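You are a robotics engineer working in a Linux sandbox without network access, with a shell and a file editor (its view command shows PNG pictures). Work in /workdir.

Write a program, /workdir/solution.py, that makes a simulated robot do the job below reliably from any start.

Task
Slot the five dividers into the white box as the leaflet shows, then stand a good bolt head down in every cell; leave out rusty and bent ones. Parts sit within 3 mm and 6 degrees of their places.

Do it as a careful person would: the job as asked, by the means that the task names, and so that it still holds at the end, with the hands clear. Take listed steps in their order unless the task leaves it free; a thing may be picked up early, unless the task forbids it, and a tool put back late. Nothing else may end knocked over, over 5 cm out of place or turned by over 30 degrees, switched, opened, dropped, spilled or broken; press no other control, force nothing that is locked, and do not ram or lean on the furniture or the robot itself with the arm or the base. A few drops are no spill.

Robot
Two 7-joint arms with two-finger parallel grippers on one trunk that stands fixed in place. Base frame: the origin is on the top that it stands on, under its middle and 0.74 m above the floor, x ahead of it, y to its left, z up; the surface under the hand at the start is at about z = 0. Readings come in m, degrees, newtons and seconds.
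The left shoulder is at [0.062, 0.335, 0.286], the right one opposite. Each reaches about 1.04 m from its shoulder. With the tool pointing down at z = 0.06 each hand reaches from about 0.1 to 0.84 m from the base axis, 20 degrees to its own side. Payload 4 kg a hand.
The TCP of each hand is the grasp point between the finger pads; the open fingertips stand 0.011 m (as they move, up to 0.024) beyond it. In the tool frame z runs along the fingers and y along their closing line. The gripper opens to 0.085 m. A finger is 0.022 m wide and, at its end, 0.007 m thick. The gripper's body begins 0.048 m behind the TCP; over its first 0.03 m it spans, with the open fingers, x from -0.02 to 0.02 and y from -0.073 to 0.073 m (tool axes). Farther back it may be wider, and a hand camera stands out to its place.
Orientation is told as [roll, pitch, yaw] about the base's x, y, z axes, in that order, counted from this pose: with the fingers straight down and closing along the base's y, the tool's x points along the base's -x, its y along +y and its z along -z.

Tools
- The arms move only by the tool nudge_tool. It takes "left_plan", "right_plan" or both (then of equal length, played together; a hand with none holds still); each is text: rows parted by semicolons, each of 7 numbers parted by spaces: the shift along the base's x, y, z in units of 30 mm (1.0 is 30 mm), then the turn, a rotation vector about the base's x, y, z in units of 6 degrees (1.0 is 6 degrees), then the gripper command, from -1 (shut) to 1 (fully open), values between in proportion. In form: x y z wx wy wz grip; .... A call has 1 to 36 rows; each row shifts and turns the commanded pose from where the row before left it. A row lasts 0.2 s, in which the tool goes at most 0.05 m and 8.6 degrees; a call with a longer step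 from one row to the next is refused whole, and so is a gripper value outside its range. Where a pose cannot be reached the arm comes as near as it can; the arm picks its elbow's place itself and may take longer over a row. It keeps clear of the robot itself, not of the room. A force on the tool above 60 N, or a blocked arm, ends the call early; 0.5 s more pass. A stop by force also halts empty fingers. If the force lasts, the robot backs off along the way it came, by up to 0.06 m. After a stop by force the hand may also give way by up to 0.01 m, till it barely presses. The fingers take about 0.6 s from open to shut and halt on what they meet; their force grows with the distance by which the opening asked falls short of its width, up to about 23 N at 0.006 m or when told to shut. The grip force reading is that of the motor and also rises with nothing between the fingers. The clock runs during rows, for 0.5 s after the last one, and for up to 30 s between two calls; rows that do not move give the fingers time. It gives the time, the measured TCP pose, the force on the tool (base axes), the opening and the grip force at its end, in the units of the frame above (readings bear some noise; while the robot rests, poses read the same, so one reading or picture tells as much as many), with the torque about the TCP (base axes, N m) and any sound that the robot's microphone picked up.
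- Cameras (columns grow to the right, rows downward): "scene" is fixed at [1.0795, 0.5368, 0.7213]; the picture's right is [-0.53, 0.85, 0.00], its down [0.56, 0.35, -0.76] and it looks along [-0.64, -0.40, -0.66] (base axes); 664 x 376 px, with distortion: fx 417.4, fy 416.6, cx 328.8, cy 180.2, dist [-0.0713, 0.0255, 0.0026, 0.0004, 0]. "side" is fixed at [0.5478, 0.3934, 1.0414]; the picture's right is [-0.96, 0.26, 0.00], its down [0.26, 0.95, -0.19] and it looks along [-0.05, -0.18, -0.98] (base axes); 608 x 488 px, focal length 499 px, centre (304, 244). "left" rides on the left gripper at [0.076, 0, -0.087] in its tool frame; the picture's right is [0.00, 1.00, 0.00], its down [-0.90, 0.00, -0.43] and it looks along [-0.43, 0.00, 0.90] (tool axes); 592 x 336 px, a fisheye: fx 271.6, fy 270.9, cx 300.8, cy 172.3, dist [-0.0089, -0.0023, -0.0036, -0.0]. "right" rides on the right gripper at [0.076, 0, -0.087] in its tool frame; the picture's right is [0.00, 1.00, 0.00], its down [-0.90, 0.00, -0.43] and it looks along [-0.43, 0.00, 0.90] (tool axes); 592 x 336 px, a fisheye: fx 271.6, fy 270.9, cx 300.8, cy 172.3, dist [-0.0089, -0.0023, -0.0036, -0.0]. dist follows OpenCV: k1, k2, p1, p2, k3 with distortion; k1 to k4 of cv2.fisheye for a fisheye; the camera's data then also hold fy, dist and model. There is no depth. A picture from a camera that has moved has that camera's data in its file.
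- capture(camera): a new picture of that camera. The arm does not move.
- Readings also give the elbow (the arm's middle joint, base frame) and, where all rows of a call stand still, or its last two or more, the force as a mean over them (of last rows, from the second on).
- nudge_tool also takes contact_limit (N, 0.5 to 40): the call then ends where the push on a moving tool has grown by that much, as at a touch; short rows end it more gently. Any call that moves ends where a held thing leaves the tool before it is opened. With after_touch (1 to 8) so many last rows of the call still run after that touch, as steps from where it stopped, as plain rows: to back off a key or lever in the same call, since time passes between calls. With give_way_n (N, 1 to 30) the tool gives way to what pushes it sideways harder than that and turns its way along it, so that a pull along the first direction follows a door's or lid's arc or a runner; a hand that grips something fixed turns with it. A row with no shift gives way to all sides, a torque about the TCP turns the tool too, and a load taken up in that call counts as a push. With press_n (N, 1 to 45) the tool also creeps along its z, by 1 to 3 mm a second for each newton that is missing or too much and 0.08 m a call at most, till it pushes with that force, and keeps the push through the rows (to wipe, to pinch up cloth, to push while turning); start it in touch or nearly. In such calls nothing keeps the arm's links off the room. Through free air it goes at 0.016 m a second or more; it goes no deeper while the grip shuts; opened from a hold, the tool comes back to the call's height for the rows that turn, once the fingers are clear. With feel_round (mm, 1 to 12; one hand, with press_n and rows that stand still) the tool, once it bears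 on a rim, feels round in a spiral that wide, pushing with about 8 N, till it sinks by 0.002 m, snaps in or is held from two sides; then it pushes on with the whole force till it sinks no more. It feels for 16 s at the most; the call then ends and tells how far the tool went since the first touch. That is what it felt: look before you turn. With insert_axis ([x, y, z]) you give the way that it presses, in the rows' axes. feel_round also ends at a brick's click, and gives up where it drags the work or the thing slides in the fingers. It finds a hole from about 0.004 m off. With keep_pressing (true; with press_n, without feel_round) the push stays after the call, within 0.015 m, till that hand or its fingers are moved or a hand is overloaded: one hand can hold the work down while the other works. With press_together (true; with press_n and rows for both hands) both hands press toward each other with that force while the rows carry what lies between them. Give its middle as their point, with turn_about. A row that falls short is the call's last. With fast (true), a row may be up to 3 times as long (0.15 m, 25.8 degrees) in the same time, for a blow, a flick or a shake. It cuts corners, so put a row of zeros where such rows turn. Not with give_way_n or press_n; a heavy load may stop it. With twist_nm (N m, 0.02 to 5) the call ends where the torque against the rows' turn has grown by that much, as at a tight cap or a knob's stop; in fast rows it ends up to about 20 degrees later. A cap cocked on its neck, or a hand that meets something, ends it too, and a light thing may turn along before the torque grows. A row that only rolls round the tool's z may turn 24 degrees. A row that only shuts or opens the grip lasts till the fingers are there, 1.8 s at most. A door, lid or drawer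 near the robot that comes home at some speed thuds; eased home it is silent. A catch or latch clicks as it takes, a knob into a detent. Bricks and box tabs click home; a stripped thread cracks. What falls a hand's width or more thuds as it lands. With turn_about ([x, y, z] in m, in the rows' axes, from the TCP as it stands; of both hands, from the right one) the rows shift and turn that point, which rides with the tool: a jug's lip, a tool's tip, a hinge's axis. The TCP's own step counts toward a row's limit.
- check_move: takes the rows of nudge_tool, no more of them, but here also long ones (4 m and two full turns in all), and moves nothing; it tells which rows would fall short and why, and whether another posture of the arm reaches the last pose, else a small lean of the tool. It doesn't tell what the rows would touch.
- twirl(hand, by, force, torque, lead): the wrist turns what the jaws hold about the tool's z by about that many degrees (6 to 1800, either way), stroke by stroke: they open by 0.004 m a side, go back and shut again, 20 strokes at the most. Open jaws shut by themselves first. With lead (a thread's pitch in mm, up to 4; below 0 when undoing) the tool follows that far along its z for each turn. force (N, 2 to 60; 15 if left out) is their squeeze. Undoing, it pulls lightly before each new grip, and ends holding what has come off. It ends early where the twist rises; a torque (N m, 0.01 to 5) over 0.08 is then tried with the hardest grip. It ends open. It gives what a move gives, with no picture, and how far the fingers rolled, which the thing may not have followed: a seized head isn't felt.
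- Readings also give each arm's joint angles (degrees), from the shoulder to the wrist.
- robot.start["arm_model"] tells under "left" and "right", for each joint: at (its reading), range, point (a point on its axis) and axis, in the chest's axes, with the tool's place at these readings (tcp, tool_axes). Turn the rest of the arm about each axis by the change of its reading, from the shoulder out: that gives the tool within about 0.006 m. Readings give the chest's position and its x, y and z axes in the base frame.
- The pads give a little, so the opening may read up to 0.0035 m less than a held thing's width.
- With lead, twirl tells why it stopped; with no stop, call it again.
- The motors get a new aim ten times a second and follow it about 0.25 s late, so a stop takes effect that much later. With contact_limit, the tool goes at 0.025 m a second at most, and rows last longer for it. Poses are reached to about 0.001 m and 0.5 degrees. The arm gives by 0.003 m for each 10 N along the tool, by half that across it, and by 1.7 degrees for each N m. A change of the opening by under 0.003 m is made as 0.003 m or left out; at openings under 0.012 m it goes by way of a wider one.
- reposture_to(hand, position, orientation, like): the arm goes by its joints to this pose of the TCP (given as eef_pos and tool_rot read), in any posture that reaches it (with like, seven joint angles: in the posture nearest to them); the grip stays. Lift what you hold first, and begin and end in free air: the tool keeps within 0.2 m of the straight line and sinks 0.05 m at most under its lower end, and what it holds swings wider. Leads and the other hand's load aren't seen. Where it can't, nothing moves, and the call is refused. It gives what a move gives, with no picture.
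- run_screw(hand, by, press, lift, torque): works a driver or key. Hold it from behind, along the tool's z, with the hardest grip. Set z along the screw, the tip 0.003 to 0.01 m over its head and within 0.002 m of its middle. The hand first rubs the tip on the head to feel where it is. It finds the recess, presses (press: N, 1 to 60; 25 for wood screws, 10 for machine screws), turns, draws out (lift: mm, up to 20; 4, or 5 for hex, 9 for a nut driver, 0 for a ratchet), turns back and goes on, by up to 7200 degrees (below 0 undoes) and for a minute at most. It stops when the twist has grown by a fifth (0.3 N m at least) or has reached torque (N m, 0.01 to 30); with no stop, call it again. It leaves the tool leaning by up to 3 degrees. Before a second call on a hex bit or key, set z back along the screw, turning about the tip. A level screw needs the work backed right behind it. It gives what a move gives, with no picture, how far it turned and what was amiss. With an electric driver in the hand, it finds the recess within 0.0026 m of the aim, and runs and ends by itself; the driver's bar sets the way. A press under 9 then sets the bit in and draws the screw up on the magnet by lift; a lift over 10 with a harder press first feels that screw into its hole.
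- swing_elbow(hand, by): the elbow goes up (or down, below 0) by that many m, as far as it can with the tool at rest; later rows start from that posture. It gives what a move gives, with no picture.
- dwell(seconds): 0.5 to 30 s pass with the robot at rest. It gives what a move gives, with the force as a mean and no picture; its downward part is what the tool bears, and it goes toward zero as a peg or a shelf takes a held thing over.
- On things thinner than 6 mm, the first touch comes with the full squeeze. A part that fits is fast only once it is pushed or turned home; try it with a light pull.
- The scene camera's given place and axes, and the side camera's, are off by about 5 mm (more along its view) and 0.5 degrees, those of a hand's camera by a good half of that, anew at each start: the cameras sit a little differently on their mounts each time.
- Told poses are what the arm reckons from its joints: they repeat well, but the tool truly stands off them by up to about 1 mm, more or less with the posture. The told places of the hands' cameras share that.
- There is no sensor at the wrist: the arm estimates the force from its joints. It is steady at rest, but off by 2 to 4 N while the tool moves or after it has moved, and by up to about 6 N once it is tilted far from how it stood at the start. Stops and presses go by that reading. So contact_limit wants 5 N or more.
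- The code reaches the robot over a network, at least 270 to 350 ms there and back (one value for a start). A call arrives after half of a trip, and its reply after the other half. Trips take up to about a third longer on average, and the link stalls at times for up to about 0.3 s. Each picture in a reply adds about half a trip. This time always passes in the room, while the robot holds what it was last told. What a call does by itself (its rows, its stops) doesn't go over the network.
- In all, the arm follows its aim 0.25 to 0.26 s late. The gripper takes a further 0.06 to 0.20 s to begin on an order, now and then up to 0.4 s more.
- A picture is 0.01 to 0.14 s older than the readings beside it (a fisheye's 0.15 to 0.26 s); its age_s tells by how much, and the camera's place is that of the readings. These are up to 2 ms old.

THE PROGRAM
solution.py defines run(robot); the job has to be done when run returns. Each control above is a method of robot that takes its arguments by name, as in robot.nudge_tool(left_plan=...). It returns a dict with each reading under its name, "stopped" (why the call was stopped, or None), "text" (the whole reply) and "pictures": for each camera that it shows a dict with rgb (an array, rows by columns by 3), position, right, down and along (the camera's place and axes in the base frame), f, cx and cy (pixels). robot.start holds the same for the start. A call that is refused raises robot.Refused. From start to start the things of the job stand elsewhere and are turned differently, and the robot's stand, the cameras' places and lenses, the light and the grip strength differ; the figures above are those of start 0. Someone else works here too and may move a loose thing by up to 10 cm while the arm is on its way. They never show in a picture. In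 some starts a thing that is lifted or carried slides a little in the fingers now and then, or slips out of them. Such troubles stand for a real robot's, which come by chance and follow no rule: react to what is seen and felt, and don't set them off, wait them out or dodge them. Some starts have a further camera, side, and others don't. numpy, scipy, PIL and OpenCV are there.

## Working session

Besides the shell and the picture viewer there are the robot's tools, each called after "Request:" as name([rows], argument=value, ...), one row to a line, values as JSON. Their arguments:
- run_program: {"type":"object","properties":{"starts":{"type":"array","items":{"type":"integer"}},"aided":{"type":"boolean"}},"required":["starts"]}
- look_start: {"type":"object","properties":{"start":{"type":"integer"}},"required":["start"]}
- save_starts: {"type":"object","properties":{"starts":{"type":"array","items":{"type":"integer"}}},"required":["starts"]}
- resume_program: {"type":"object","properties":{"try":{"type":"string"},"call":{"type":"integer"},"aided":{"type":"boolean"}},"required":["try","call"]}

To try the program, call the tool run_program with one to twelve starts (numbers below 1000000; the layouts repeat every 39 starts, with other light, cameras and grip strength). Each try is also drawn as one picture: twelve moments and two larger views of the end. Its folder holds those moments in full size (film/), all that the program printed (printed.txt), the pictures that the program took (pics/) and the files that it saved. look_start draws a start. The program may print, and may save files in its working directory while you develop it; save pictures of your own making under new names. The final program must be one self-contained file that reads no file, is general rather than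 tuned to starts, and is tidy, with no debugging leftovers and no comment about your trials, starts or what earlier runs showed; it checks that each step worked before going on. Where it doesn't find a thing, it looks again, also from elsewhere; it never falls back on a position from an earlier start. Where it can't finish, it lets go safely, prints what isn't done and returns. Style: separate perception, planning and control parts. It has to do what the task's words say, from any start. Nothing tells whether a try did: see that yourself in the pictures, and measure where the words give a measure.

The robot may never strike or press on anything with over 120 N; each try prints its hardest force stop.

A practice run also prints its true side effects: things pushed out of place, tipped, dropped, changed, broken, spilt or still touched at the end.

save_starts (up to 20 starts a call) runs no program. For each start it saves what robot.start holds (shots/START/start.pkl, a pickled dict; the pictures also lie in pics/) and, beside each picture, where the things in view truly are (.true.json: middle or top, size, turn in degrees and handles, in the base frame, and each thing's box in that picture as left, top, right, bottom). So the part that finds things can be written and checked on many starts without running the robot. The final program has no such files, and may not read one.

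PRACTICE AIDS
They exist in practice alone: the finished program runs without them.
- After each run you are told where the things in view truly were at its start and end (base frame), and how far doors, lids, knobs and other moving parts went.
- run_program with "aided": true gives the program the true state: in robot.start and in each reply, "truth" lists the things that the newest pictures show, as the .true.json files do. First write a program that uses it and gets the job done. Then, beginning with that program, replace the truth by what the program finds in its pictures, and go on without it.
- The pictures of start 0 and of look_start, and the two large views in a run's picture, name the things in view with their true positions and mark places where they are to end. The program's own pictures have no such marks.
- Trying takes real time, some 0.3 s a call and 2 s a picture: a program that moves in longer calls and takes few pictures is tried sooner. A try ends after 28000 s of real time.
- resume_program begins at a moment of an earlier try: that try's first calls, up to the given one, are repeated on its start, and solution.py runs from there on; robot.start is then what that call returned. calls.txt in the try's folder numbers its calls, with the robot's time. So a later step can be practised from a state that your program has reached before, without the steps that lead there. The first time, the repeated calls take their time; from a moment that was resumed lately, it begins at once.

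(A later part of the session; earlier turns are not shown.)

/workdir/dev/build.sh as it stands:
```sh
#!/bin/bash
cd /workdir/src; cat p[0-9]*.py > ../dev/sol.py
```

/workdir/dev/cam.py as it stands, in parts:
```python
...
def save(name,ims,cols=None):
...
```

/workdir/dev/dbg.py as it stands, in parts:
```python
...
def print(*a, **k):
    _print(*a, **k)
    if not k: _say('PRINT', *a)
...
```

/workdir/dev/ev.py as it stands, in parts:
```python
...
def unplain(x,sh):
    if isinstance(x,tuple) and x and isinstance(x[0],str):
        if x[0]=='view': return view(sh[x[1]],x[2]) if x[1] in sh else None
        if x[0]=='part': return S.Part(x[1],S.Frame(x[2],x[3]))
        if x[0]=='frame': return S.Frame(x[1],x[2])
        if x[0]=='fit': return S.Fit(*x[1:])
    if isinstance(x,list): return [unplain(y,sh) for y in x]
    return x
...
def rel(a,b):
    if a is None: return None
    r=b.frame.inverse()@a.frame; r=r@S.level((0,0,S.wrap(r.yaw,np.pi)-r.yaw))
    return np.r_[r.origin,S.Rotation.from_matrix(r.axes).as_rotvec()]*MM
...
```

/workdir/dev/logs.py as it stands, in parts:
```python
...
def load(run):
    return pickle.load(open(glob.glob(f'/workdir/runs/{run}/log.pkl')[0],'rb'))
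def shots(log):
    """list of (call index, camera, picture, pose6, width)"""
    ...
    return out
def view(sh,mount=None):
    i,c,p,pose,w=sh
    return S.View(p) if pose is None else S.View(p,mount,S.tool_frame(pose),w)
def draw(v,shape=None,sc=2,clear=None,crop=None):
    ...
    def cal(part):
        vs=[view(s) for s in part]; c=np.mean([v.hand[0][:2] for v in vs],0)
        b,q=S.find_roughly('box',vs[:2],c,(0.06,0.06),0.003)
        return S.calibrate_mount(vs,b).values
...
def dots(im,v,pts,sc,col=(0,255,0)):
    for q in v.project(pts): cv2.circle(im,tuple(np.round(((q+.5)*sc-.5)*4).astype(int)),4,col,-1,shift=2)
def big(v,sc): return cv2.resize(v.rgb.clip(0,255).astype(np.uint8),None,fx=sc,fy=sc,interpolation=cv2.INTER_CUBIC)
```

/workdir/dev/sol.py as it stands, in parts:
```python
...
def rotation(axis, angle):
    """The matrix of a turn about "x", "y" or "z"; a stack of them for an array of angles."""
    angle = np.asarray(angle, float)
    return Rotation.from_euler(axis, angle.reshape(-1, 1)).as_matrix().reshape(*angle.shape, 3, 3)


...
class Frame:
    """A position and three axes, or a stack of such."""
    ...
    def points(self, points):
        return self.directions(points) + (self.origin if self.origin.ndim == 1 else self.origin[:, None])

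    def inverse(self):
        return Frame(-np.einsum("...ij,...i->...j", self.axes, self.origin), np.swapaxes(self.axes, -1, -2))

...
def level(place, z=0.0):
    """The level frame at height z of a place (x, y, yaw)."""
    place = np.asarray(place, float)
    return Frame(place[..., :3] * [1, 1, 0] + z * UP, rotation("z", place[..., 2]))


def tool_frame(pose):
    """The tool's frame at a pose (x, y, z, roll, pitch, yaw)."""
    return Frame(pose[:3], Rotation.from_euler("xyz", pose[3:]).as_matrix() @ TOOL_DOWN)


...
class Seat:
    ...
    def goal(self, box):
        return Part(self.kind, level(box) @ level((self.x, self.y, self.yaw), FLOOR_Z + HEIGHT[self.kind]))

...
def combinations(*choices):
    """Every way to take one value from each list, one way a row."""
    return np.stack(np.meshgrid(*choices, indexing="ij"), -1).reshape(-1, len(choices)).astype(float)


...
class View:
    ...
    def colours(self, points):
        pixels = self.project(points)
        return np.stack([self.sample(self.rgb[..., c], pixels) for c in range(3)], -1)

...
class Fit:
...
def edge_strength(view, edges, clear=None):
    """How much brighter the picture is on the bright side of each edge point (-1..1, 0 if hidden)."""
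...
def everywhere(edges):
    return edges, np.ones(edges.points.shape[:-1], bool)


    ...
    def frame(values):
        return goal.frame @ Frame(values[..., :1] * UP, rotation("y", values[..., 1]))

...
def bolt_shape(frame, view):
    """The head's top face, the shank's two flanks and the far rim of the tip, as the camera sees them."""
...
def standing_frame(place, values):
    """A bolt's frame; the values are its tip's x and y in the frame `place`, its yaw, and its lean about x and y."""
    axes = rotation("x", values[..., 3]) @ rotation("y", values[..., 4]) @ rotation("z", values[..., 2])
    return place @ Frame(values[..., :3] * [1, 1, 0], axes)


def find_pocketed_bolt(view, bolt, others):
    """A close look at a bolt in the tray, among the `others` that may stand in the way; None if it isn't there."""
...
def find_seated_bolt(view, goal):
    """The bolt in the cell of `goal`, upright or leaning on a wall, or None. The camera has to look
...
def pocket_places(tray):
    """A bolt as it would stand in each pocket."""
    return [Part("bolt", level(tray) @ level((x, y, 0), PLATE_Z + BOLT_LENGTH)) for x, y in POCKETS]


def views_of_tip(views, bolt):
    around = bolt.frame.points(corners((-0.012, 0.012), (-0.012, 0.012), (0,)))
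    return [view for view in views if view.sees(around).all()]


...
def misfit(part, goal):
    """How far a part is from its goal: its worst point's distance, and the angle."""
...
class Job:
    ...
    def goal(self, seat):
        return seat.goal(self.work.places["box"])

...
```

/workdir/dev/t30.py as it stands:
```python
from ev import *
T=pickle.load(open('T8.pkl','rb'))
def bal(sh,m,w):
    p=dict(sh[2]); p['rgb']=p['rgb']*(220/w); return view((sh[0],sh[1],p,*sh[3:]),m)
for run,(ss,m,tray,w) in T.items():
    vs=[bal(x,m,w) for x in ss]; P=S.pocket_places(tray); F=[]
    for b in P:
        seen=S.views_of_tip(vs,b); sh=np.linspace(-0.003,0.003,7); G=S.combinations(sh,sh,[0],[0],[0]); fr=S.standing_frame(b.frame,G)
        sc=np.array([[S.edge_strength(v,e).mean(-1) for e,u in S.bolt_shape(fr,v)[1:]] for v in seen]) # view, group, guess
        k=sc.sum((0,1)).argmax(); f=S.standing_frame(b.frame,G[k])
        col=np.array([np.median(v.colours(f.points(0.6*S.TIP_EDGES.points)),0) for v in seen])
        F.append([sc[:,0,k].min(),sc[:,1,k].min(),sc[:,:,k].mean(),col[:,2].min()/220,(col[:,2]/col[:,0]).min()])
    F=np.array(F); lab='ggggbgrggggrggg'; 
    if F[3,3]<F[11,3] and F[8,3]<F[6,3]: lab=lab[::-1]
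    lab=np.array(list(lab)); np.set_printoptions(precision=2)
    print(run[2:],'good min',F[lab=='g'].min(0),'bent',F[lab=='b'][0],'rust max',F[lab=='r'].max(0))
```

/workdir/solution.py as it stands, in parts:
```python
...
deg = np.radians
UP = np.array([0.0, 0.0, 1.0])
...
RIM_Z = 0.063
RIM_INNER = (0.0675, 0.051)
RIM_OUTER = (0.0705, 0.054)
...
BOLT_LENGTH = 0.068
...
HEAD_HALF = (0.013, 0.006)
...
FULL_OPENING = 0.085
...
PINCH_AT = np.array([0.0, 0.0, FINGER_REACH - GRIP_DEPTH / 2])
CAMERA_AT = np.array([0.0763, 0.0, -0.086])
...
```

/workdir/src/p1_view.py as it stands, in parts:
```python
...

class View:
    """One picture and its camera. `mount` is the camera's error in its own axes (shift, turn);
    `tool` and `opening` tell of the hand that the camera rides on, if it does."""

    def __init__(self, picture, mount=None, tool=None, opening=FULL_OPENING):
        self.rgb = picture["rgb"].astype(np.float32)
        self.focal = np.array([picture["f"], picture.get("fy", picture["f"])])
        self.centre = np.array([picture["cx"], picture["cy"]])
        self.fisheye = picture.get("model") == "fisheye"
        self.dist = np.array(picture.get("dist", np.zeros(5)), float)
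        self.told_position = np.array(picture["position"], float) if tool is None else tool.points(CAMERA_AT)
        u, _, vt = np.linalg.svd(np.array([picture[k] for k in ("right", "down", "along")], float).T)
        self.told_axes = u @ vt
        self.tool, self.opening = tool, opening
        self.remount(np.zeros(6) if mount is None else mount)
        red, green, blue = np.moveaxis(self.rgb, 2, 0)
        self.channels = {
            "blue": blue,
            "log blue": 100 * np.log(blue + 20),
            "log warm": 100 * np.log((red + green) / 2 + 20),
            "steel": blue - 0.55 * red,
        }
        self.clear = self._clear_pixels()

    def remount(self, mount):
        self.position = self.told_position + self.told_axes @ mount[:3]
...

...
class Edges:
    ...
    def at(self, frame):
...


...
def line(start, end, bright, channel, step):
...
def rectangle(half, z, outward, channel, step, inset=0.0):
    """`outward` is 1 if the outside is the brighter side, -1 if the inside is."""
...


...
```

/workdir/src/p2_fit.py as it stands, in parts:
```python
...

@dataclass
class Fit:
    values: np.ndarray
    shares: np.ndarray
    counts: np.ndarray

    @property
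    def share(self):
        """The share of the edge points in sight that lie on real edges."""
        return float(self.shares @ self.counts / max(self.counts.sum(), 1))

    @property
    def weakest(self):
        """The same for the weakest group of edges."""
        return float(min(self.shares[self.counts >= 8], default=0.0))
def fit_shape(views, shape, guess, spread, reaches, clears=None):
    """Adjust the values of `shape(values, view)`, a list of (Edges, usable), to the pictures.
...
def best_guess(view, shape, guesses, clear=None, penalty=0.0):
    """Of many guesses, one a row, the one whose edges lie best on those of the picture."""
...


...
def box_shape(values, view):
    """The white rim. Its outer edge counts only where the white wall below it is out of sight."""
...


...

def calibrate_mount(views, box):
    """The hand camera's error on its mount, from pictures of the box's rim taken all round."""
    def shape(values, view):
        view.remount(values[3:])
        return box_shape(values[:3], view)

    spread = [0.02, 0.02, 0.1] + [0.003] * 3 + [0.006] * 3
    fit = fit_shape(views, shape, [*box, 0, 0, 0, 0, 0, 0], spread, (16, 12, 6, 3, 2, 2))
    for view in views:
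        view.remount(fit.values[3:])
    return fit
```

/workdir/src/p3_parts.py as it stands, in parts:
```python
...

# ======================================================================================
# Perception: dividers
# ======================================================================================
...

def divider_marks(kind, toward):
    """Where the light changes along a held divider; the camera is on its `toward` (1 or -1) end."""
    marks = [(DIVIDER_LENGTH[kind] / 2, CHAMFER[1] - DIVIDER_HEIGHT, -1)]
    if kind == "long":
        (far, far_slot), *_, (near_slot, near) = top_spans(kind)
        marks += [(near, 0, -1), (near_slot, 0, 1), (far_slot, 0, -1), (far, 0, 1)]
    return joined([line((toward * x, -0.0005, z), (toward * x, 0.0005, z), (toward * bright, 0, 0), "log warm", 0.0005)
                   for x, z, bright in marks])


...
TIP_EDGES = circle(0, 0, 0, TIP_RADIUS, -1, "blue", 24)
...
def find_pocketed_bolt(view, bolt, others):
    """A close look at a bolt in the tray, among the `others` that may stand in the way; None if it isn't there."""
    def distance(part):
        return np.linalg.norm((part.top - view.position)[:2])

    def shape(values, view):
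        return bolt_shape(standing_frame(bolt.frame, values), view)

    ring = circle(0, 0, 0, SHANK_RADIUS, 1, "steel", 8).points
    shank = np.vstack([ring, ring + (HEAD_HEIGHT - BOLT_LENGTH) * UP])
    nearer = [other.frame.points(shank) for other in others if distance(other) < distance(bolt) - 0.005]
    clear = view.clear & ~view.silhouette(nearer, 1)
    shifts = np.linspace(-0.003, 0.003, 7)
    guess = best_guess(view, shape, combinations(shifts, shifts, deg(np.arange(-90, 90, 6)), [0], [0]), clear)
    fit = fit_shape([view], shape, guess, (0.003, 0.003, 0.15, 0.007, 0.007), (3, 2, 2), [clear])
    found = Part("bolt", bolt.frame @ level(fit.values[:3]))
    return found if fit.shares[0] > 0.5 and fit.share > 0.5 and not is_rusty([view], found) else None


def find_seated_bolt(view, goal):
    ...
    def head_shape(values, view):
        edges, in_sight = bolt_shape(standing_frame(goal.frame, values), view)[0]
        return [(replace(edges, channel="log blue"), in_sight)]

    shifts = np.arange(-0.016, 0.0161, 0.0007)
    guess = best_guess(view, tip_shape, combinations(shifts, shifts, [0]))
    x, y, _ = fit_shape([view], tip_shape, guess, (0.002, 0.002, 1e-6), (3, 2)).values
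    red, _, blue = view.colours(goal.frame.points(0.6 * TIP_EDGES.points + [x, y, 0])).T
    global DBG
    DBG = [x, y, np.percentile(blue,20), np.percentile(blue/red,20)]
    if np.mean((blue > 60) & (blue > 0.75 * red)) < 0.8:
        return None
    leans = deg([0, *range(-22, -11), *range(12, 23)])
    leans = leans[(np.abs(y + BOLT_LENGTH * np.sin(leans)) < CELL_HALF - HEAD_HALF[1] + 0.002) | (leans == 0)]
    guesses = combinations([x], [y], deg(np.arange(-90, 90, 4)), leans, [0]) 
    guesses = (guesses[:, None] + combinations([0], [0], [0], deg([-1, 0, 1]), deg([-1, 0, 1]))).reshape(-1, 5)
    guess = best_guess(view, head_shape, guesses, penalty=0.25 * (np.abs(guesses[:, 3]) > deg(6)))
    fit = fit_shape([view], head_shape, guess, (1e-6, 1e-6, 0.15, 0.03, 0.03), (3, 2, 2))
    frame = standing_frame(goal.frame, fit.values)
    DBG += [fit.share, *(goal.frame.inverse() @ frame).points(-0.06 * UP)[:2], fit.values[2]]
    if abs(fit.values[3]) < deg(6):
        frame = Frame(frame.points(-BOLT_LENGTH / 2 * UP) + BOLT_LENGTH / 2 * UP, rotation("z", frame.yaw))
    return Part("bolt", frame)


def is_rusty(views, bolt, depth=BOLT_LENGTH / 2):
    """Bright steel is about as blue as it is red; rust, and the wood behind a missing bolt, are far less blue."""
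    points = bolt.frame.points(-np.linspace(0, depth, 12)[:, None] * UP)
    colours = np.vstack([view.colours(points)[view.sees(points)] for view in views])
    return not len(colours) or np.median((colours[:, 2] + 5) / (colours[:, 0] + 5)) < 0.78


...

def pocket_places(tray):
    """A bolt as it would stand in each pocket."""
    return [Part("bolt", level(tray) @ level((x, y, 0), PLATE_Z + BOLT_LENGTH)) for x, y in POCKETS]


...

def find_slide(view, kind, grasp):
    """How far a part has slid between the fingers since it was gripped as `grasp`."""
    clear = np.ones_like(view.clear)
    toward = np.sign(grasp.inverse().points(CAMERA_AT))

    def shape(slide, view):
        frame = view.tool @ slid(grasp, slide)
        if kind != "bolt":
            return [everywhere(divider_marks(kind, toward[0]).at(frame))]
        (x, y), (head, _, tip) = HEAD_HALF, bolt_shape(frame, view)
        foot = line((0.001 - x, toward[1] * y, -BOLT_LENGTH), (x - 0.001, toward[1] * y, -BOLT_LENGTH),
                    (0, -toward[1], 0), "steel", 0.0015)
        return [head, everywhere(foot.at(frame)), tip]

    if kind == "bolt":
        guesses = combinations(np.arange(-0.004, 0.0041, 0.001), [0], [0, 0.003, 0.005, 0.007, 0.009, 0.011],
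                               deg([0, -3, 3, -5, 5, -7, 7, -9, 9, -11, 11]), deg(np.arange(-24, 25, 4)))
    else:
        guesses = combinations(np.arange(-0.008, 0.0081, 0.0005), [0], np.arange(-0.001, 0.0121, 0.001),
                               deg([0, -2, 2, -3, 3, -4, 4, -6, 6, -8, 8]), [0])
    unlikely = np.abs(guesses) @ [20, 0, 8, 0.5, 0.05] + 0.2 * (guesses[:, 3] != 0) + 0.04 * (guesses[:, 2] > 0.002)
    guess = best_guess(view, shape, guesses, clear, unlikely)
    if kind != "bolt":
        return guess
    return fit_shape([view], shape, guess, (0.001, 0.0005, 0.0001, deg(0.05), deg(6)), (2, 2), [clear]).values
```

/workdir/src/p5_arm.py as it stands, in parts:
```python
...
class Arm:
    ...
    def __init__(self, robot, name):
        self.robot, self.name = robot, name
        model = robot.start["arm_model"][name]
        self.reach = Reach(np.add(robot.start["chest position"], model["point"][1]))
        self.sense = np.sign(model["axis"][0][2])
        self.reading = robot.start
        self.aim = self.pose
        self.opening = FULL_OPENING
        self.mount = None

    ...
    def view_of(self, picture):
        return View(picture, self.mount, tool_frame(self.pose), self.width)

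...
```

View /workdir/start0/pics/000_scene.png

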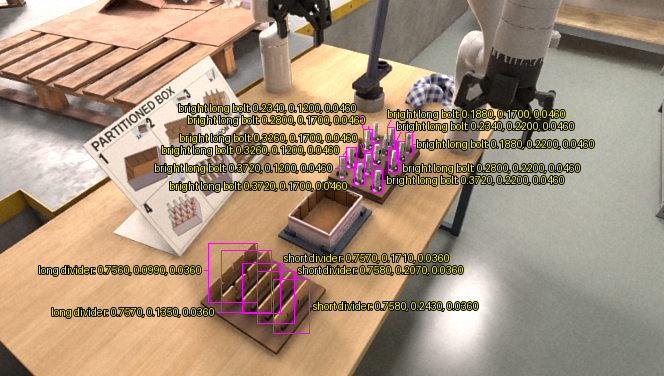

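```bash
cd /workdir/runs; ls 008_start2 008_start2/film; grep -n "PRINT\|SOUND" 008_start2/log.txt | head -30; for s in 0 1 5 6 7 8 9 10 11 12 13; do echo == $s; grep "left the fingers\|SOUND\|STOP.*held" 008_start$s/log.txt | cut -c1-150 | head -6; done; du -sh /workdir/runs; df -h /workdir
```

```text
008_start2:
calls.txt
ev.pkl
film
film.png
log.pkl
log.txt
pics
printed.txt
solution.py

008_start2/film:
00_0s.png
01_30s.png
02_62s.png
03_89s.png
04_118s.png
05_150s.png
06_206s.png
07_259s.png
08_327s.png
09_409s.png
10_507s.png
11_599s.png
21:[38] PRINT Trouble: stopped in row 5 (left hand): the held thing left the tool; the commanded pose is now the measured one
53:[96] PRINT Trouble: stopped in row 4 (left hand): the held thing left the tool; the commanded pose is now the measured one
72:[134] PRINT Trouble: stopped in row 6 (left hand): the held thing left the tool; the commanded pose is now the measured one
85:[161] PRINT Trouble: the bolt at (-50, -33) mm from the box's middle is not in its seat
96:[178] PRINT The bolt at (-50, -33) mm from the box's middle caught on its way in; trying again.
101:[184] PRINT The bolt at (-50, -33) mm from the box's middle caught on its way in; trying again.
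106:[192] PRINT The bolt at (-50, -33) mm from the box's middle caught on its way in; trying again.
114:[203] PRINT Trouble: the bolt at (-50, -33) mm from the box's middle is not in its seat
125:[219] PRINT The bolt at (-50, -33) mm from the box's middle caught on its way in; trying again.
130:[225] PRINT The bolt at (-50, -33) mm from the box's middle caught on its way in; trying again.
135:[230] PRINT The bolt at (-50, -33) mm from the box's middle caught on its way in; trying again.
140:[236] PRINT The bolt at (-50, -33) mm from the box's middle caught on its way in; trying again.
141:[237] PRINT Trouble: the bolt at (-50, -33) mm from the box's middle does not go in
152:[261] PRINT The bolt at (-50, -33) mm from the box's middle caught on its way in; trying again.
157:[267] PRINT The bolt at (-50, -33) mm from the box's middle caught on its way in; trying again.
162:[275] PRINT The bolt at (-50, -33) mm from the box's middle caught on its way in; trying again.
167:[282] PRINT The bolt at (-50, -33) mm from the box's middle caught on its way in; trying again.
168:[283] PRINT Trouble: the bolt at (-50, -33) mm from the box's middle does not go in
179:[306] PRINT The bolt at (-50, -33) mm from the box's middle caught on its way in; trying again.
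184:[313] PRINT The bolt at (-50, -33) mm from the box's middle caught on its way in; trying again.
189:[319] PRINT The bolt at (-50, -33) mm from the box's middle caught on its way in; trying again.
194:[325] PRINT The bolt at (-50, -33) mm from the box's middle caught on its way in; trying again.
195:[326] PRINT Trouble: the bolt at (-50, -33) mm from the box's middle does not go in
196:[326] PRINT Giving up: the bolt at (-50, -33) mm from the box's middle does not go in
197:[327] PRINT Not done: bolt at (-50, -33) mm from the box's middle
198:[327] PRINT Not done: bolt at (-50, +0) mm from the box's middle
199:[327] PRINT Not done: bolt at (-50, +33) mm from the box's middle
200:[327] PRINT Not done: bolt at (-16, -33) mm from the box's middle
201:[327] PRINT Not done: bolt at (-16, +0) mm from the box's middle
202:[327] PRINT Not done: bolt at (-16, +33) mm from the box's middle
== 0
== 1
== 5
[169] STOP stopped in row 4 (left hand): the held thing left the tool; the comman [0.2791, 0.1686, 0.1399] [-0.5, 0.1, -1.8] 0.0 t 328.7
[336] STOP stopped in row 10 (left hand): the held thing left the tool; the comma [0.2833, 0.1682, 0.2283] [-2.9, -0.8, -0.1] 0.0 t 615.6
== 6
== 7
== 8
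== 9
== 10
== 11
== 12
[56] STOP stopped in row 5 (left hand): the held thing left the tool; the comman [0.7251, 0.2215, 0.1339] [-0.6, -1.3, -0.9] 0.0 t 125.9
== 13
1.5G	/workdir/runs
Filesystem      Size  Used Avail Use% Mounted on
/dev/vda        252G  3.8G   78G   5% /
```

```bash
cd /workdir/dev; ./build.sh; python3 t30.py; cat t29.py | head -40
```

```text
8_start0 good min [0.67 0.92 0.86 0.85 0.98] bent [-0.22 -0.    0.25  0.27  0.65] rust max [0.18 0.06 0.1  0.34 0.6 ]
8_start1 good min [0.43 0.88 0.8  0.77 0.91] bent [ 0.08 -0.15  0.33  0.48  0.66] rust max [-0.02  0.02  0.01  0.29  0.62]
8_start2 good min [0.19 0.66 0.79 0.82 0.94] bent [-0.24 -0.26  0.31  0.33  0.65] rust max [-0.02 -0.14  0.01  0.28  0.58]
8_start5 good min [0.29 0.83 0.75 1.   0.89] bent [0.23 0.16 0.39 0.6  1.08] rust max [-0.    0.03  0.06  0.38  0.64]
8_start6 good min [0.24 0.81 0.8  0.79 0.93] bent [-0.32 -0.21  0.28  0.32  0.63] rust max [-0.01 -0.1   0.05  0.28  0.57]
8_start7 good min [0.23 0.86 0.77 0.93 0.97] bent [ 0.22 -0.04  0.42  0.47  0.7 ] rust max [0.03 0.   0.02 0.3  0.61]
8_start8 good min [0.58 0.92 0.84 0.92 0.96] bent [0.24 0.04 0.39 0.42 0.84] rust max [ 0.06 -0.05  0.09  0.32  0.59]
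8_start10 good min [0.4  0.59 0.76 0.9  0.95] bent [0.2  0.32 0.6  0.69 0.92] rust max [-0.07 -0.06  0.02  0.36  0.62]
8_start11 good min [0.36 0.52 0.78 0.99 0.97] bent [-0.04 -0.15  0.32  0.46  0.67] rust max [ 0.   -0.    0.01  0.32  0.63]
8_start12 good min [0.06 0.25 0.77 0.78 0.98] bent [-0.12 -0.09  0.21  0.32  0.65] rust max [ 0.04 -0.02  0.06  0.3   0.58]
8_start13 good min [0.57 0.92 0.85 0.92 0.95] bent [0.1  0.12 0.34 0.49 0.93] rust max [0.01 0.04 0.09 0.32 0.56]
7_start1 good min [0.43 0.83 0.77 0.75 0.94] bent [ 0.11 -0.1   0.25  0.45  0.66] rust max [ 0.07 -0.03  0.02  0.27  0.62]
7_start2 good min [0.53 0.88 0.78 0.83 0.96] bent [ 0.55 -0.03  0.26  0.48  1.01] rust max [ 0.09 -0.    0.05  0.26  0.57]
7_start3 good min [0.51 0.94 0.79 0.9  0.95] bent [ 0.75 -0.09  0.33  0.6   0.99] rust max [ 0.15 -0.01  0.07  0.34  0.6 ]
7_start4 good min [0.53 0.87 0.79 0.94 0.94] bent [0.72 0.18 0.45 0.58 0.99] rust max [-0.05  0.22  0.08  0.37  0.62]
7_start10 good min [0.59 0.8  0.79 0.81 0.95] bent [0.67 0.69 0.68 0.94 1.05] rust max [0.1  0.   0.02 0.35 0.64]
7_start11 good min [0.29 0.87 0.74 0.87 0.96] bent [0.23 0.34 0.55 0.68 1.03] rust max [0.06 0.02 0.05 0.33 0.61]
from ev import *
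import re
T={}
RIM=S.rectangle(np.add(S.RIM_INNER,S.RIM_OUTER)/2,S.RIM_Z,1,'blue',0.004,0.004)
def white(vs,box):
    p=RIM.at(S.level(box)).points
    return np.median(np.vstack([v.colours(p)[v.sees(p)] for v in vs]),0)
for s in [0,1,2,5,6,7,8,10,11,12,13]:
    run=f'008_start{s}'; L=load(run); sh={x[0]:x for x in shots(L)}
    txt=open(f'/workdir/runs/{run}/log.txt').read()
    m=re.search(r'\[(\d+)\]   accept tray True \[([^\]]*)\].*\n\[(\d+)\]   survey tray',txt); i,j=int(m[1]),int(m[3]); tray=np.array(m[2].split(','),float)
    for n,c,a,o in pickle.load(open(f'/workdir/runs/{run}/ev.pkl','rb')):
        if n=='calibrate_mount' and sh[c][1]==sh[i][1]:
            mount=o[1][3:]; w=white([view(sh[x[1]],mount) for x in a[0]],o[1][:3])
    T[run]=([sh[k] for k in sorted(sh) if i-2<=k<=j],mount,tray,w); print(run,w,end='; ')
for s in [1,2,3,4,10,11]:
    run=f'007_start{s}'; L=load(run); sh={x[0]:x for x in shots(L)}; M=mounts(run,L); ids=sorted(sh)
    txt=open(f'/workdir/runs/{run}/log.txt').read().split('\n'); tray=np.array([l for l in txt if l.startswith('tray')][0].split('[')[1].split(']')[0].split(),float)
    k=ids.index(calls(run,' seen')[5]); ss=[sh[i] for i in ids[k-2:k]]; c=ss[0][1]
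    w=white([view(x,M[c][3:]) for x in list(x for x in sh.values() if x[1]==c)[:4]],M[c][:3]); print(run,w,end='; ')
    T[run]=(ss,M[c][3:],tray,w)
pickle.dump(T,open('T8.pkl','wb'))
```

```bash
cd /workdir/dev; cat > t31.py <<'E'
from ev import *
T=pickle.load(open('T8.pkl','rb'))
def bal(sh,m,w):
    p=dict(sh[2]); p['rgb']=p['rgb']*(220/w); return view((sh[0],sh[1],p,*sh[3:]),m)
ims=[]
for run in ['007_start10','008_start10','008_start0']:
    ss,m,tray,w=T[run]; vs=[bal(x,m,w) for x in ss]; P=S.pocket_places(tray); print(run,len(vs))
    for v in vs[:2]:
        im=big(v,2)
        for b in P: dots(im,v,b.frame.points(S.TIP_EDGES.points[::3]),2,(255,0,0))
        ims.append(im[60:560,250:950])
save('a.png',ims,2)
E
python3 t31.py
```

```text
007_start10 2
008_start10 2
008_start0 2
```

View /workdir/view/a.png

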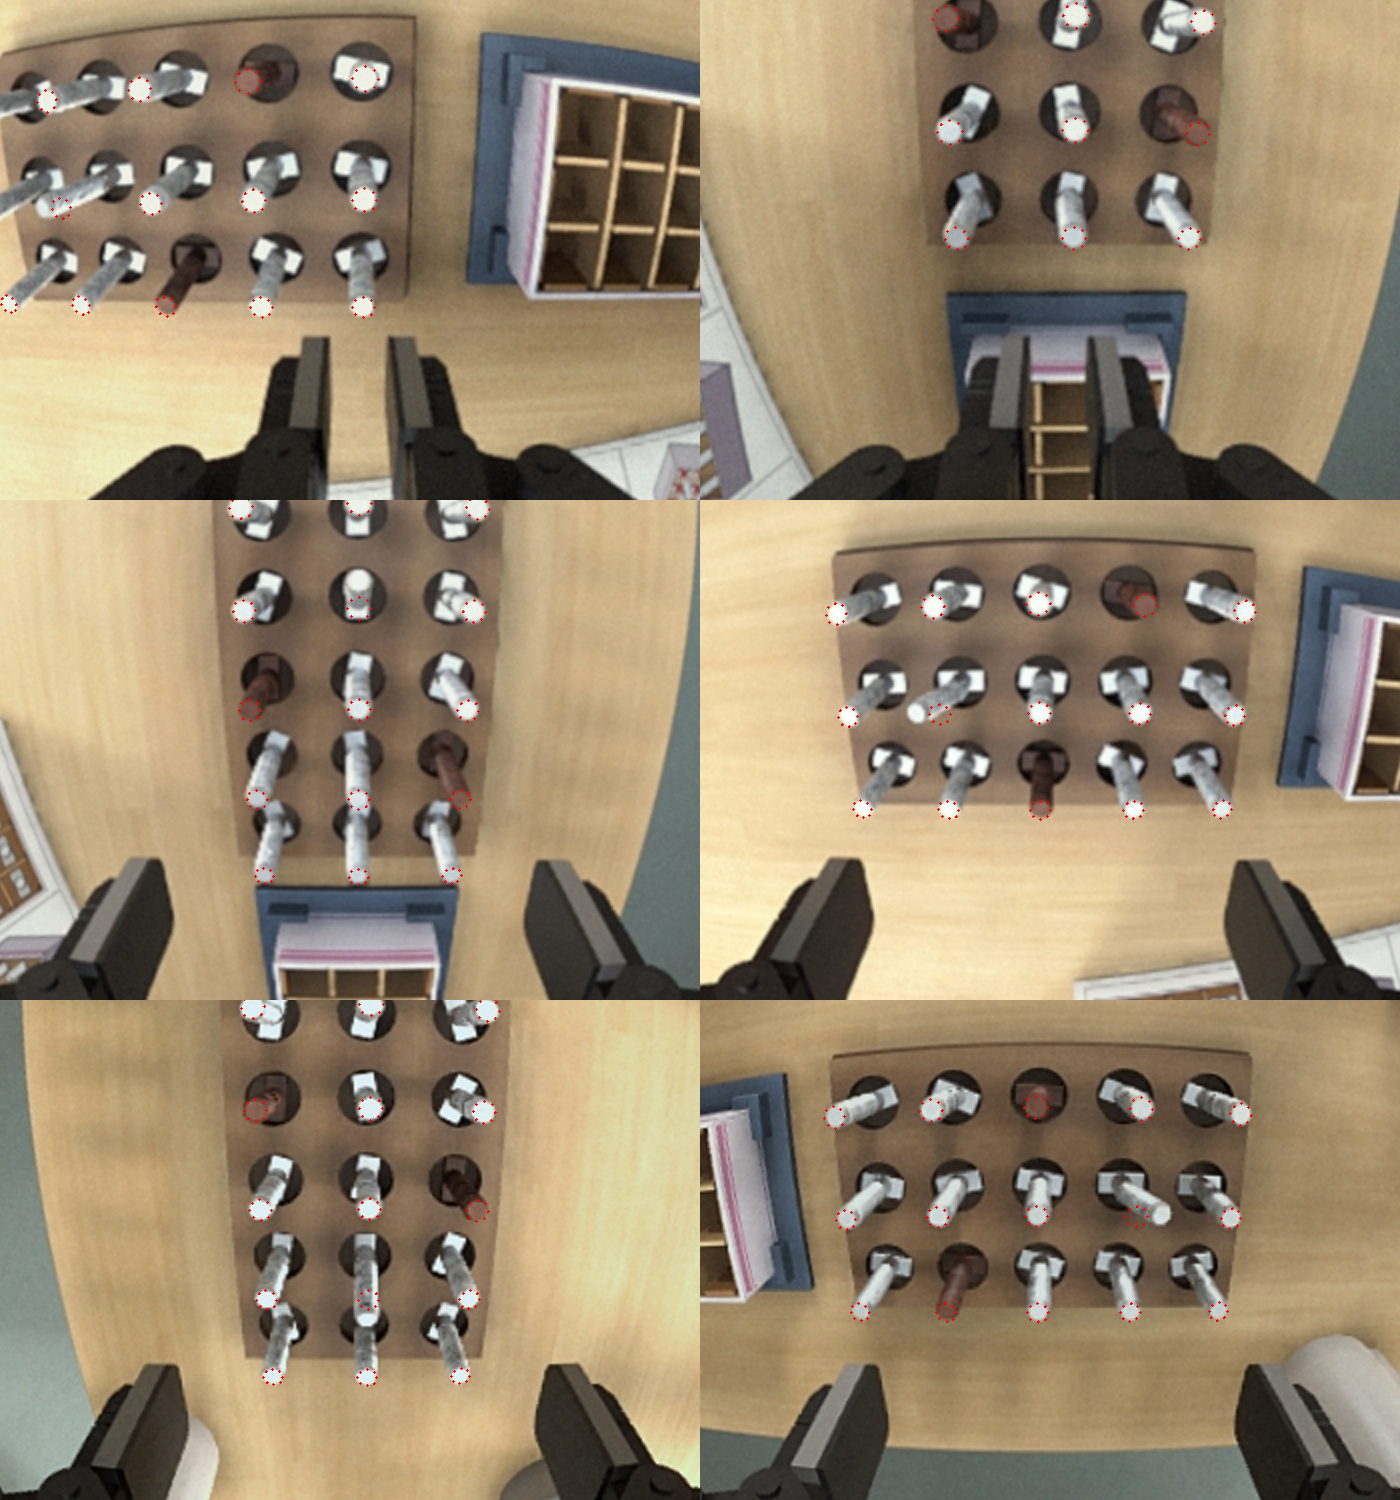

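```bash
cd /workdir/dev; cat > t32.py <<'E'
from ev import *
import time
T=pickle.load(open('T8.pkl','rb'))
def bal(sh,m,w):
    p=dict(sh[2]); p['rgb']=p['rgb']*(220/w); return view((sh[0],sh[1],p,*sh[3:]),m)
t=time.time()
for run,(ss,m,tray,w) in T.items():
    vs=[bal(x,m,w) for x in ss]; P=S.pocket_places(tray); F=[]
    for b in P:
        seen=S.views_of_tip(vs,b); sh=np.linspace(-0.014,0.014,29); x,y=S.combinations(sh,sh).T
        G=np.c_[x,y,0*x,-y/S.BOLT_LENGTH,x/S.BOLT_LENGTH]; fr=S.standing_frame(b.frame,G)
        sc=np.array([[S.edge_strength(v,e).mean(-1) for e,u in S.bolt_shape(fr,v)[1:]+[S.everywhere(S.TIP_EDGES.at(fr))]] for v in seen]) # view, group, guess
        tot=sc.mean((0,1)); near=np.hypot(x,y)<0.0045
        k=tot.argmax(); f=S.standing_frame(b.frame,G[k])
        col=np.array([np.median(v.colours(f.points(0.6*S.TIP_EDGES.points)),0) for v in seen])
        F.append([tot[near].max(),tot[near].max()-tot[~near].max(),1e3*np.hypot(x,y)[k],col[:,2].min()/220,(col[:,2]/col[:,0]).min()])
    F=np.array(F); lab='ggggbgrggggrggg'; 
    if F[3,0]<F[11,0] and F[8,0]<F[6,0]: lab=lab[::-1]
    lab=np.array(list(lab)); np.set_printoptions(precision=2)
    print(run[2:],'good min',F[lab=='g'].min(0),'%.1f'%F[lab=='g'][:,2].max(),'bent',F[lab=='b'][0],'rust max',F[lab=='r'].max(0)[[0,3,4]])
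print(time.time()-t)
E
python3 t32.py
```

```text
8_start0 good min [0.79 0.15 0.   0.84 0.96] 1.0 bent [ 0.27 -0.65 11.    0.97  1.02] rust max [0.05 0.32 0.61]
8_start1 good min [0.76 0.19 0.   0.77 0.91] 2.2 bent [ 0.32 -0.53 12.    1.    1.  ] rust max [0.03 0.44 0.65]
8_start2 good min [0.81 0.46 0.   0.83 0.95] 1.0 bent [ 0.34 -0.45 11.    0.68  0.88] rust max [0.01 0.32 0.64]
8_start5 good min [0.72 0.17 0.   1.   0.89] 1.0 bent [ 0.36 -0.56 11.    0.98  1.01] rust max [0.07 0.37 0.69]
8_start6 good min [0.78 0.35 0.   0.79 0.92] 1.0 bent [ 0.3  -0.43 11.    0.62  0.85] rust max [0.03 0.34 0.62]
8_start7 good min [0.73 0.04 0.   0.95 0.98] 1.4 bent [ 0.42 -0.45 12.04  1.02  1.  ] rust max [0.06 0.44 0.63]
8_start8 good min [0.82 0.09 0.   0.95 0.96] 1.0 bent [ 0.35 -0.6  12.    1.09  1.02] rust max [0.05 0.35 0.64]
8_start10 good min [0.76 0.3  0.   0.9  0.95] 1.0 bent [ 0.53 -0.34 12.    1.07  1.  ] rust max [0.07 0.45 0.68]
8_start11 good min [0.74 0.19 0.   1.   0.99] 1.4 bent [ 0.3  -0.56 11.    0.96  1.  ] rust max [0.03 0.45 0.68]
8_start12 good min [0.69 0.13 0.   0.78 0.98] 1.4 bent [ 0.21 -0.58 12.    0.9   0.99] rust max [0.04 0.3  0.63]
8_start13 good min [0.82 0.16 0.   0.93 0.96] 1.0 bent [ 0.34 -0.56 12.    0.96  0.99] rust max [0.09 0.26 0.6 ]
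7_start1 good min [0.72 0.18 0.   0.78 0.97] 1.4 bent [ 0.26 -0.58 11.    0.99  1.  ] rust max [0.02 0.43 0.66]
7_start2 good min [0.81 0.07 0.   0.84 0.97] 1.0 bent [ 0.19 -0.67 12.04  0.98  1.02] rust max [0.07 0.3  0.71]
7_start3 good min [0.81 0.18 0.   0.92 0.95] 1.0 bent [ 0.26 -0.64 12.    1.06  1.03] rust max [0.08 0.34 0.68]
7_start4 good min [0.8  0.11 0.   0.94 0.94] 1.0 bent [ 0.27 -0.65 12.    1.11  1.03] rust max [0.12 0.4  0.7 ]
7_start10 good min [ 0.73 -0.11  0.    0.81  0.95] 17.0 bent [ 0.59 -0.22 11.    1.02  1.  ] rust max [0.02 0.25 0.69]
7_start11 good min [ 0.72 -0.    0.    0.87  0.97] 17.8 bent [ 0.55 -0.27 12.    1.    0.98] rust max [0.11 0.85 1.09]
13.635436534881592
```

```bash
cd /workdir; cp -r src dev/src_old3; python3 - <<'E'
import re
def sub(f,a,b,cnt=1):
    s=open(f).read(); assert s.count(a)>=1,(f,a); open(f,'w').write(s.replace(a,b) if cnt==0 else s.replace(a,b,cnt))
def cut(f,a,b,new=''):
    s=open(f).read(); i=s.index(a); j=s.index(b,i) if b else len(s); open(f,'w').write(s[:i]+new+s[j:])
p1='src/p1_view.py'; p2='src/p2_fit.py'; p3='src/p3_parts.py'; p5='src/p5_arm.py'
cut(p1,'class View:','        self.focal','''@dataclass
class Calibration:
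    """A camera's error on its mount in its own axes (shift, turn), and the gains that take out its colour cast."""
    mount: tuple = (0.0,) * 6
    gains: tuple = (1.0,) * 3


class View:
    """One picture and its camera. `tool` and `opening` tell of the hand that the camera rides on, if it does."""

    def __init__(self, picture, calibration=None, tool=None, opening=FULL_OPENING):
        calibration = calibration or Calibration()
        self.rgb = picture["rgb"] * np.array(calibration.gains, np.float32)
''')
sub(p1,'self.remount(np.zeros(6) if mount is None else mount)','self.remount(calibration.mount)')
cut(p2,'def calibrate_mount',None,'''def calibrate_camera(views, box):
    """From pictures of the box's white rim taken all round: the fit of the box and the camera's calibration."""
    def shape(values, view):
        view.remount(values[3:])
        return box_shape(values[:3], view)

    spread = [0.02, 0.02, 0.1] + [0.003] * 3 + [0.006] * 3
    fit = fit_shape(views, shape, [*box, 0, 0, 0, 0, 0, 0], spread, (16, 12, 6, 3, 2, 2))
    rim = rectangle(np.add(RIM_INNER, RIM_OUTER) / 2, RIM_Z, 1, "blue", 0.004, 0.004).at(level(fit.values)).points
    white = np.median(np.vstack([view.colours(rim) for view in views]), 0)
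    return fit, Calibration(tuple(fit.values[3:]), tuple(220 / np.maximum(white, 50)))


''')
cut(p3,'def divider_marks','# ======')
sub(p3,'and fit.share > 0.5 and not is_rusty([view], found) else None','and fit.share > 0.5 else None')
sub(p3,'''    global DBG
    DBG = [x, y, np.percentile(blue,20), np.percentile(blue/red,20)]
''','')
sub(p3,'''    DBG += [fit.share, *(goal.frame.inverse() @ frame).points(-0.06 * UP)[:2], fit.values[2]]
''','')
sub(p3,'leans, [0]) \n','leans, [0])\n')
sub(p3,'Frame(frame.points(-BOLT_LENGTH / 2 * UP) + BOLT_LENGTH / 2 * UP,','Frame(frame.points(-0.045 * UP) + 0.045 * UP,')
cut(p3,'def is_rusty','def pocket_places','''def is_good_bolt(views, bolt):
    """Whether a bright, straight bolt stands there. A rusty one shows no steel outline,
    and a bent one shows it better with the tip off to one side."""
    x, y = combinations(*[np.linspace(-0.014, 0.014, 29)] * 2).T
    frames = standing_frame(bolt.frame, np.c_[x, y, 0 * x, -y / BOLT_LENGTH, x / BOLT_LENGTH])
    merits = np.mean([edge_strength(view, edges).mean(-1) for view in views
                      for edges, _ in bolt_shape(frames, view)[1:] + [everywhere(TIP_EDGES.at(frames))]], 0)
    straight = merits[np.hypot(x, y) < 0.0045].max()
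    return straight - (merits.max() - straight) > 0.5


''')
cut(p3,'# ======================================================================================\n# Perception: a part between',None,'''def find_twist(view, grasp):
    """How far a bolt has turned about its own axis between the fingers since it was gripped as `grasp`.
    It may also have slid along the tool's x and z and swung about the closing line."""
    near_side = np.sign(grasp.inverse().points(CAMERA_AT)[1])
    x, y = HEAD_HALF
    foot = line((0.001 - x, near_side * y, -BOLT_LENGTH), (x - 0.001, near_side * y, -BOLT_LENGTH),
                (0, -near_side, 0), "steel", 0.0015)

    def shape(slide, view):
        swing = Frame(PINCH_AT + slide[..., :3], rotation("y", slide[..., 3])) @ Frame(-PINCH_AT, np.eye(3))
        frame = view.tool @ swing @ grasp @ Frame(np.zeros(3), rotation("z", slide[..., 4]))
        head, _, tip = bolt_shape(frame, view)
        return [head, everywhere(foot.at(frame)), tip]

    clear = np.ones_like(view.clear)
    guesses = combinations(np.arange(-0.004, 0.0041, 0.001), [0], [0, 0.003, 0.005, 0.007, 0.009, 0.011],
                           deg([0, -3, 3, -5, 5, -7, 7, -9, 9, -11, 11]), deg(np.arange(-24, 25, 4)))
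    unlikely = np.abs(guesses) @ [20, 0, 8, 0.5, 0.05] + 0.2 * (guesses[:, 3] != 0) + 0.04 * (guesses[:, 2] > 0.002)
    guess = best_guess(view, shape, guesses, clear, unlikely)
    return fit_shape([view], shape, guess, (0.001, 0.0005, 0.0001, deg(0.05), deg(6)), (2, 2), [clear]).values[4]


''')
sub(p5,'self.mount = None','self.calibration = None')
sub(p5,'View(picture, self.mount,','View(picture, self.calibration,')
E
grep -h "find_slide" runs/008_start{6,7,11,13,0,8}/log.txt | awk '{$1="";print}' | sed 's/find_slide//' | awk 'NF' | head -0
for s in 6 7 11 0 8 13; do echo == $s; grep -A3 "find_slide" runs/008_start$s/log.txt | grep "find_slide" | sed 's/.*find_slide//' | tr -d '[]' | awk '{printf "(%.0f %.0f %.0f %.0f) ",$1,$3,$4,$5} END{print ""}'; done
```

```text
== 6
(-2 0 0 0) (-1 0 0 0) (-0 0 0 0) (0 0 0 0) (0 0 0 0) (0 0 0 0) (-1 -0 0 -0) (-0 -0 0 0) (1 0 -0 -1) (0 0 0 0) (1 -0 0 -0) (0 0 0 0) (-1 -0 -0 1) (0 -0 0 0) (-0 -0 -0 -1) (-0 0 -0 -0) (0 0 -0 0) (-0 0 -0 -1) 
== 7
(0 0 0 0) (0 0 0 0) (0 0 0 0) (-0 0 0 0) (-0 0 0 0) (-0 0 -0 0) (-0 -0 -0 2) (1 0 -0 1) (0 0 -0 0) (-0 0 -0 0) (1 0 -0 1) (0 0 -0 -0) (-0 0 -0 1) (0 0 -0 0) (-0 0 -0 -0) (0 0 -0 -0) (0 0 -0 0) 
== 11
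(-1 0 0 0) (0 1 0 0) (0 0 0 0) (0 0 0 0) (0 0 0 0) (1 0 -0 1) (-0 0 -0 1) (-0 -0 -0 0) (-0 -0 -0 -1) (-0 0 -0 0) (-1 0 0 6) (0 0 -0 -0) (-0 0 -0 -0) (-0 0 -0 0) (0 0 -0 -0) (-0 0 -0 -0) (-2 -0 -0 6) (-1 0 -0 1) (-0 0 -0 -0) 
== 0
(0 0 0 0) (-0 0 0 0) (-0 0 0 0) (0 0 0 0) (0 0 0 0) (-0 0 -0 1) (3 7 -0 -0) (-0 3 -0 -1) (-0 3 0 -23) (3 9 -0 5) (-1 3 -0 -1) (-0 -0 -0 -0) (-4 -0 0 12) (3 0 -0 -25) (-4 0 0 -12) (-1 -0 0 -1) (4 0 -0 -24) (-0 5 -0 -24) (-1 0 0 -0) (-4 0 -0 12) (-1 7 -0 -24) (-1 -0 0 1) (-2 0 0 0) (-2 0 0 1) (-3 0 0 0) 
== 8
(2 0 0 0) (2 0 0 0) (0 1 0 0) (0 0 0 0) (0 0 0 0) (-0 -0 -0 1) (-0 -0 -0 0) (-4 0 -0 11) (-1 9 -9 -0) (-0 -0 -0 0) (-4 0 0 13) (-4 0 0 11) (-4 0 -0 11) (0 0 0 0) (-4 0 -0 12) (-4 0 -0 12) (-4 0 0 12) (0 0 -0 1) (2 0 -0 -24) (3 0 -0 -25) (-4 -0 -0 11) (0 0 -0 -1) (-4 0 -0 12) (-4 0 -0 12) (-3 0 0 -0) 
== 13
(0 1 0 0) (0 1 0 0) (1 0 0 0) (-1 0 0 0) (0 0 0 0) (0 0 0 0) (0 -0 0 1) (-0 0 -0 1) (-4 -0 -0 14) (1 -0 -0 -25) (2 -0 -0 -24) (1 0 0 -0) (-4 -0 0 12) (-3 0 0 -0) (-4 -0 0 12) (-1 0 -0 8) (-4 -0 -0 14) (-3 0 0 -0) (-3 0 -0 -0) (-2 0 -0 11) (1 -0 0 -25) (-4 0 0 1) (-4 0 0 -13) (1 0 -0 0) (-4 -0 -0 15) (-3 0 0 -0) (-4 -0 -0 -10) 
```

```bash
cd /workdir/dev; ./build.sh; python3 - <<'E'
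s=open('logs.py').read()
s=s.replace("S.View(p,mount,S.tool_frame(pose),w)","S.View(p,cal(mount),S.tool_frame(pose),w)")
s=s.replace("def view(sh,mount=None):","def cal(m):\n    return None if m is None else S.Calibration(tuple(m[:6]),tuple(m[6:]) if len(m)>6 else (1,1,1))\ndef view(sh,mount=None):")
open('logs.py','w').write(s)
E
cat > mk9.py <<'E'
from ev import *
out={}
for s in [0,1,2,5,6,7,8,9,10,11,12,13]:
    run=f'008_start{s}'; L=load(run); sh={x[0]:x for x in shots(L)}; C={}; E=[]
    for n,c,a,o in pickle.load(open(f'/workdir/runs/{run}/ev.pkl','rb')):
        if n=='calibrate_mount':
            f,k=S.calibrate_camera([view(sh[x[1]]) for x in a[0]],o[1][:3]); C[sh[c][1]]=np.r_[k.mount,k.gains]
        if n in('find_slide','find_pocketed_bolt','find_racked_divider','find_seated_bolt','find_seated_divider'):
            x=sh[a[0][1]]; E.append((n,c,x,C[x[1]],a[1:],o))
    pickle.dump(E,open(f'E9_{s}.pkl','wb'))
E
python3 mk9.py; cat > t33.py <<'E'
from ev import *
for s in [0,1,2,5,6,7,8,10,11,12,13]:
    E=pickle.load(open(f'E9_{s}.pkl','rb')); first=False; line=''; pk=[]
    for n,i,sh,m,a,o in E:
        if n=='find_pocketed_bolt':
            first=True; b=S.find_pocketed_bolt(view(sh,m),*unplain(a,{})); old=unplain(o,{})
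            pk.append('None' if b is None else 'x' if old is None else '%.1f/%.0f'%(np.linalg.norm(rel(b,old)[:2]),rel(b,old)[5]))
        if n=='find_slide' and a[0]=='bolt' and first:
            line+=' [%.0f>%.0f'%(57.3*o[4],57.3*S.find_twist(view(sh,m),unplain(a,{})[1]))
        if n=='find_seated_bolt' and first:
            first=False; g=unplain(a,{})[0]; b=S.find_seated_bolt(view(sh,m),g)
            line+=' None]' if b is None else ' %.1f %.0f]'%(1e3*S.misfit(b,g)[0],rel(b,g)[5])
    print(s,line); print('   ',*pk)
E
python3 t33.py
```

```text
0  [1>1 0.8 1] [-1>-1 2.5 -28] [-0>10 [12>12 [-25>-25 [-12>-12 [-1>-1 [-24>-24 [-24>-25 11.2 -46] [-0>-0 [12>12 [-24>0 3.4 25] [1>1 [0>0 [1>0 [0>0
    0.0/0 0.0/0 0.0/0 0.0/0 0.0/-0 0.0/-0
1  [0>0 0.3 -1] [1>0 0.2 -1] [0>0 0.6 -1] [-0>-0 0.8 0] [1>1 0.5 -0] [-0>-0 0.2 0] [0>0 0.1 -0] [1>1 0.3 0] [0>0 1.0 -1] [-0>-0 0.7 -0] [0>-0 0.8 0] [0>0 0.1 -1]
    0.0/-0 0.0/-0 0.0/0 0.0/0 0.0/0 0.0/0 0.0/-0 0.0/0 0.0/-0 0.0/-0 0.0/0 0.0/0
2  [0>0 2.2 1] [-1>-1 [-12>-12 [0>0 [-5>-5 2.9 -1] [9>9 [2>2 [1>1 [2>2 [-1>-1 [-1>-1 [-1>-1 [-0>-0 [9>9 [1>2 [2>2 [-0>-0
    0.0/0 0.0/0 0.0/0 0.0/0 0.0/0 0.0/0
5  [-1>1 0.6 2] [2>-0 0.2 -0] [1>0 1.1 -2] [-0>2 0.2 0] [-0>-0 0.2 1] [0>0 0.6 -1] [2>2 1.8 -0] [-1>-0 [-0>0 [-0>-0 [1>1 [2>1 [1>1 [-0>-0 [1>-0 10.9 -13] [1>1 0.6 -1] [0>-0 3.2 0] [1>1 [-12>-12 [-1>-1 [-14>-14
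    0.0/-0 0.0/0 0.0/-0 0.0/-0 0.0/0 0.0/0 0.0/-0 0.0/0 0.0/0 0.0/-0 0.0/-0 0.0/-0 0.0/-0
6  [-0>-0 0.4 0] [0>0 1.0 1] [-1>-0 0.8 -1] [0>0 0.5 -0] [-0>-0 0.7 2] [0>0 0.6 1] [1>1 1.6 -1] [0>0 0.3 0] [-1>-1 0.7 2] [-0>-0 0.2 -0] [0>0 0.9 0] [-1>-1 0.9 -1]
    0.0/-0 0.0/-0 0.0/-0 0.0/-0 0.0/-0 0.0/-0 0.0/-0 0.0/-0 0.0/-0 0.0/-0 0.0/-0 0.0/-0
7  [0>0 1.1 -0] [2>2 0.5 -1] [1>1 0.8 -1] [0>0 0.8 0] [0>0 0.7 -1] [1>1 0.5 -2] [-0>-0 0.7 -0] [1>1 1.1 -2] [0>0 0.5 -0] [-0>-0 0.4 -0] [-0>-0 0.8 -0] [0>0 0.9 -0]
    0.0/0 0.0/0 0.0/0 0.0/0 0.0/-0 0.0/0 0.0/-0 0.0/-0 0.0/-0 0.0/-0 0.0/-0 0.0/0
8  [1>0 0.3 -1] [0>0 [11>11 [-0>-0 10.4 10] [0>0 [13>13 [11>11 [11>11 [0>0 [12>12 [12>12 [12>12 [1>1 [-24>-24 [-25>-25 [11>11 [-1>-1 [12>12 [12>12 [-0>-0
    0.0/0 0.0/0 0.0/0 0.0/0 0.0/0 0.0/0
10  [-1>-1 0.6 0] [0>0 [0>0 [-0>-0 [0>0 [-0>-0 [-0>-0 [-0>-0 [0>0 [0>0 [0>0 [-0>-0 [-0>-0 [-1>-1 [-0>-0 [-0>-0 [-0>-0 [-0>-0 [-1>-1 [0>0 [-1>-1
    0.0/0 0.0/-0 0.0/-0 0.0/-0 0.0/-0 0.0/-0
11  [1>1 1.1 -0] [1>1 0.4 -1] [0>0 0.6 0] [-1>-1 0.5 -1] [0>0 1.0 -0] [-0>-0 0.8 -0] [-0>-0 0.1 -0] [0>0 0.2 -1] [-0>-0 0.5 -0] [-0>0 0.6 -0] [1>1 0.9 -1] [-0>-0 1.0 -0]
    0.0/-0 0.0/-0 0.0/0 0.0/-0 0.0/-0 0.0/-0 0.0/0 0.0/-0 0.0/-0 0.0/-0 0.0/-0 0.0/-0
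12  [2>2 0.3 -1] [0>0 [-12>-12 [-23>-24 [-12>-12 [-0>-0 [15>15 [0>0 [-0>-0 [-3>-3 [-0>-0 [-12>-12 [-24>-24 [-1>-1 [14>15 [0>0 [-24>-24 8.1 28] [0>0 [12>12 [1>1 [-0>-0
    0.0/0 0.0/0 0.0/-0 0.0/-0 0.0/-0 0.0/-0
13  [1>2 0.7 -0] [1>-9 [14>14 [-25>-0 [-24>-24 [-0>-0 [12>12 [-0>-0 [12>12 [8>8 [14>14 [-0>-0 [-0>-0 [11>11 [-25>1 [1>1 [-13>-13 [0>11 [15>15 [-0>-0 [-10>-10
    0.0/-0 0.0/-0 0.0/-0 0.0/0 0.0/-0 0.0/-0
```

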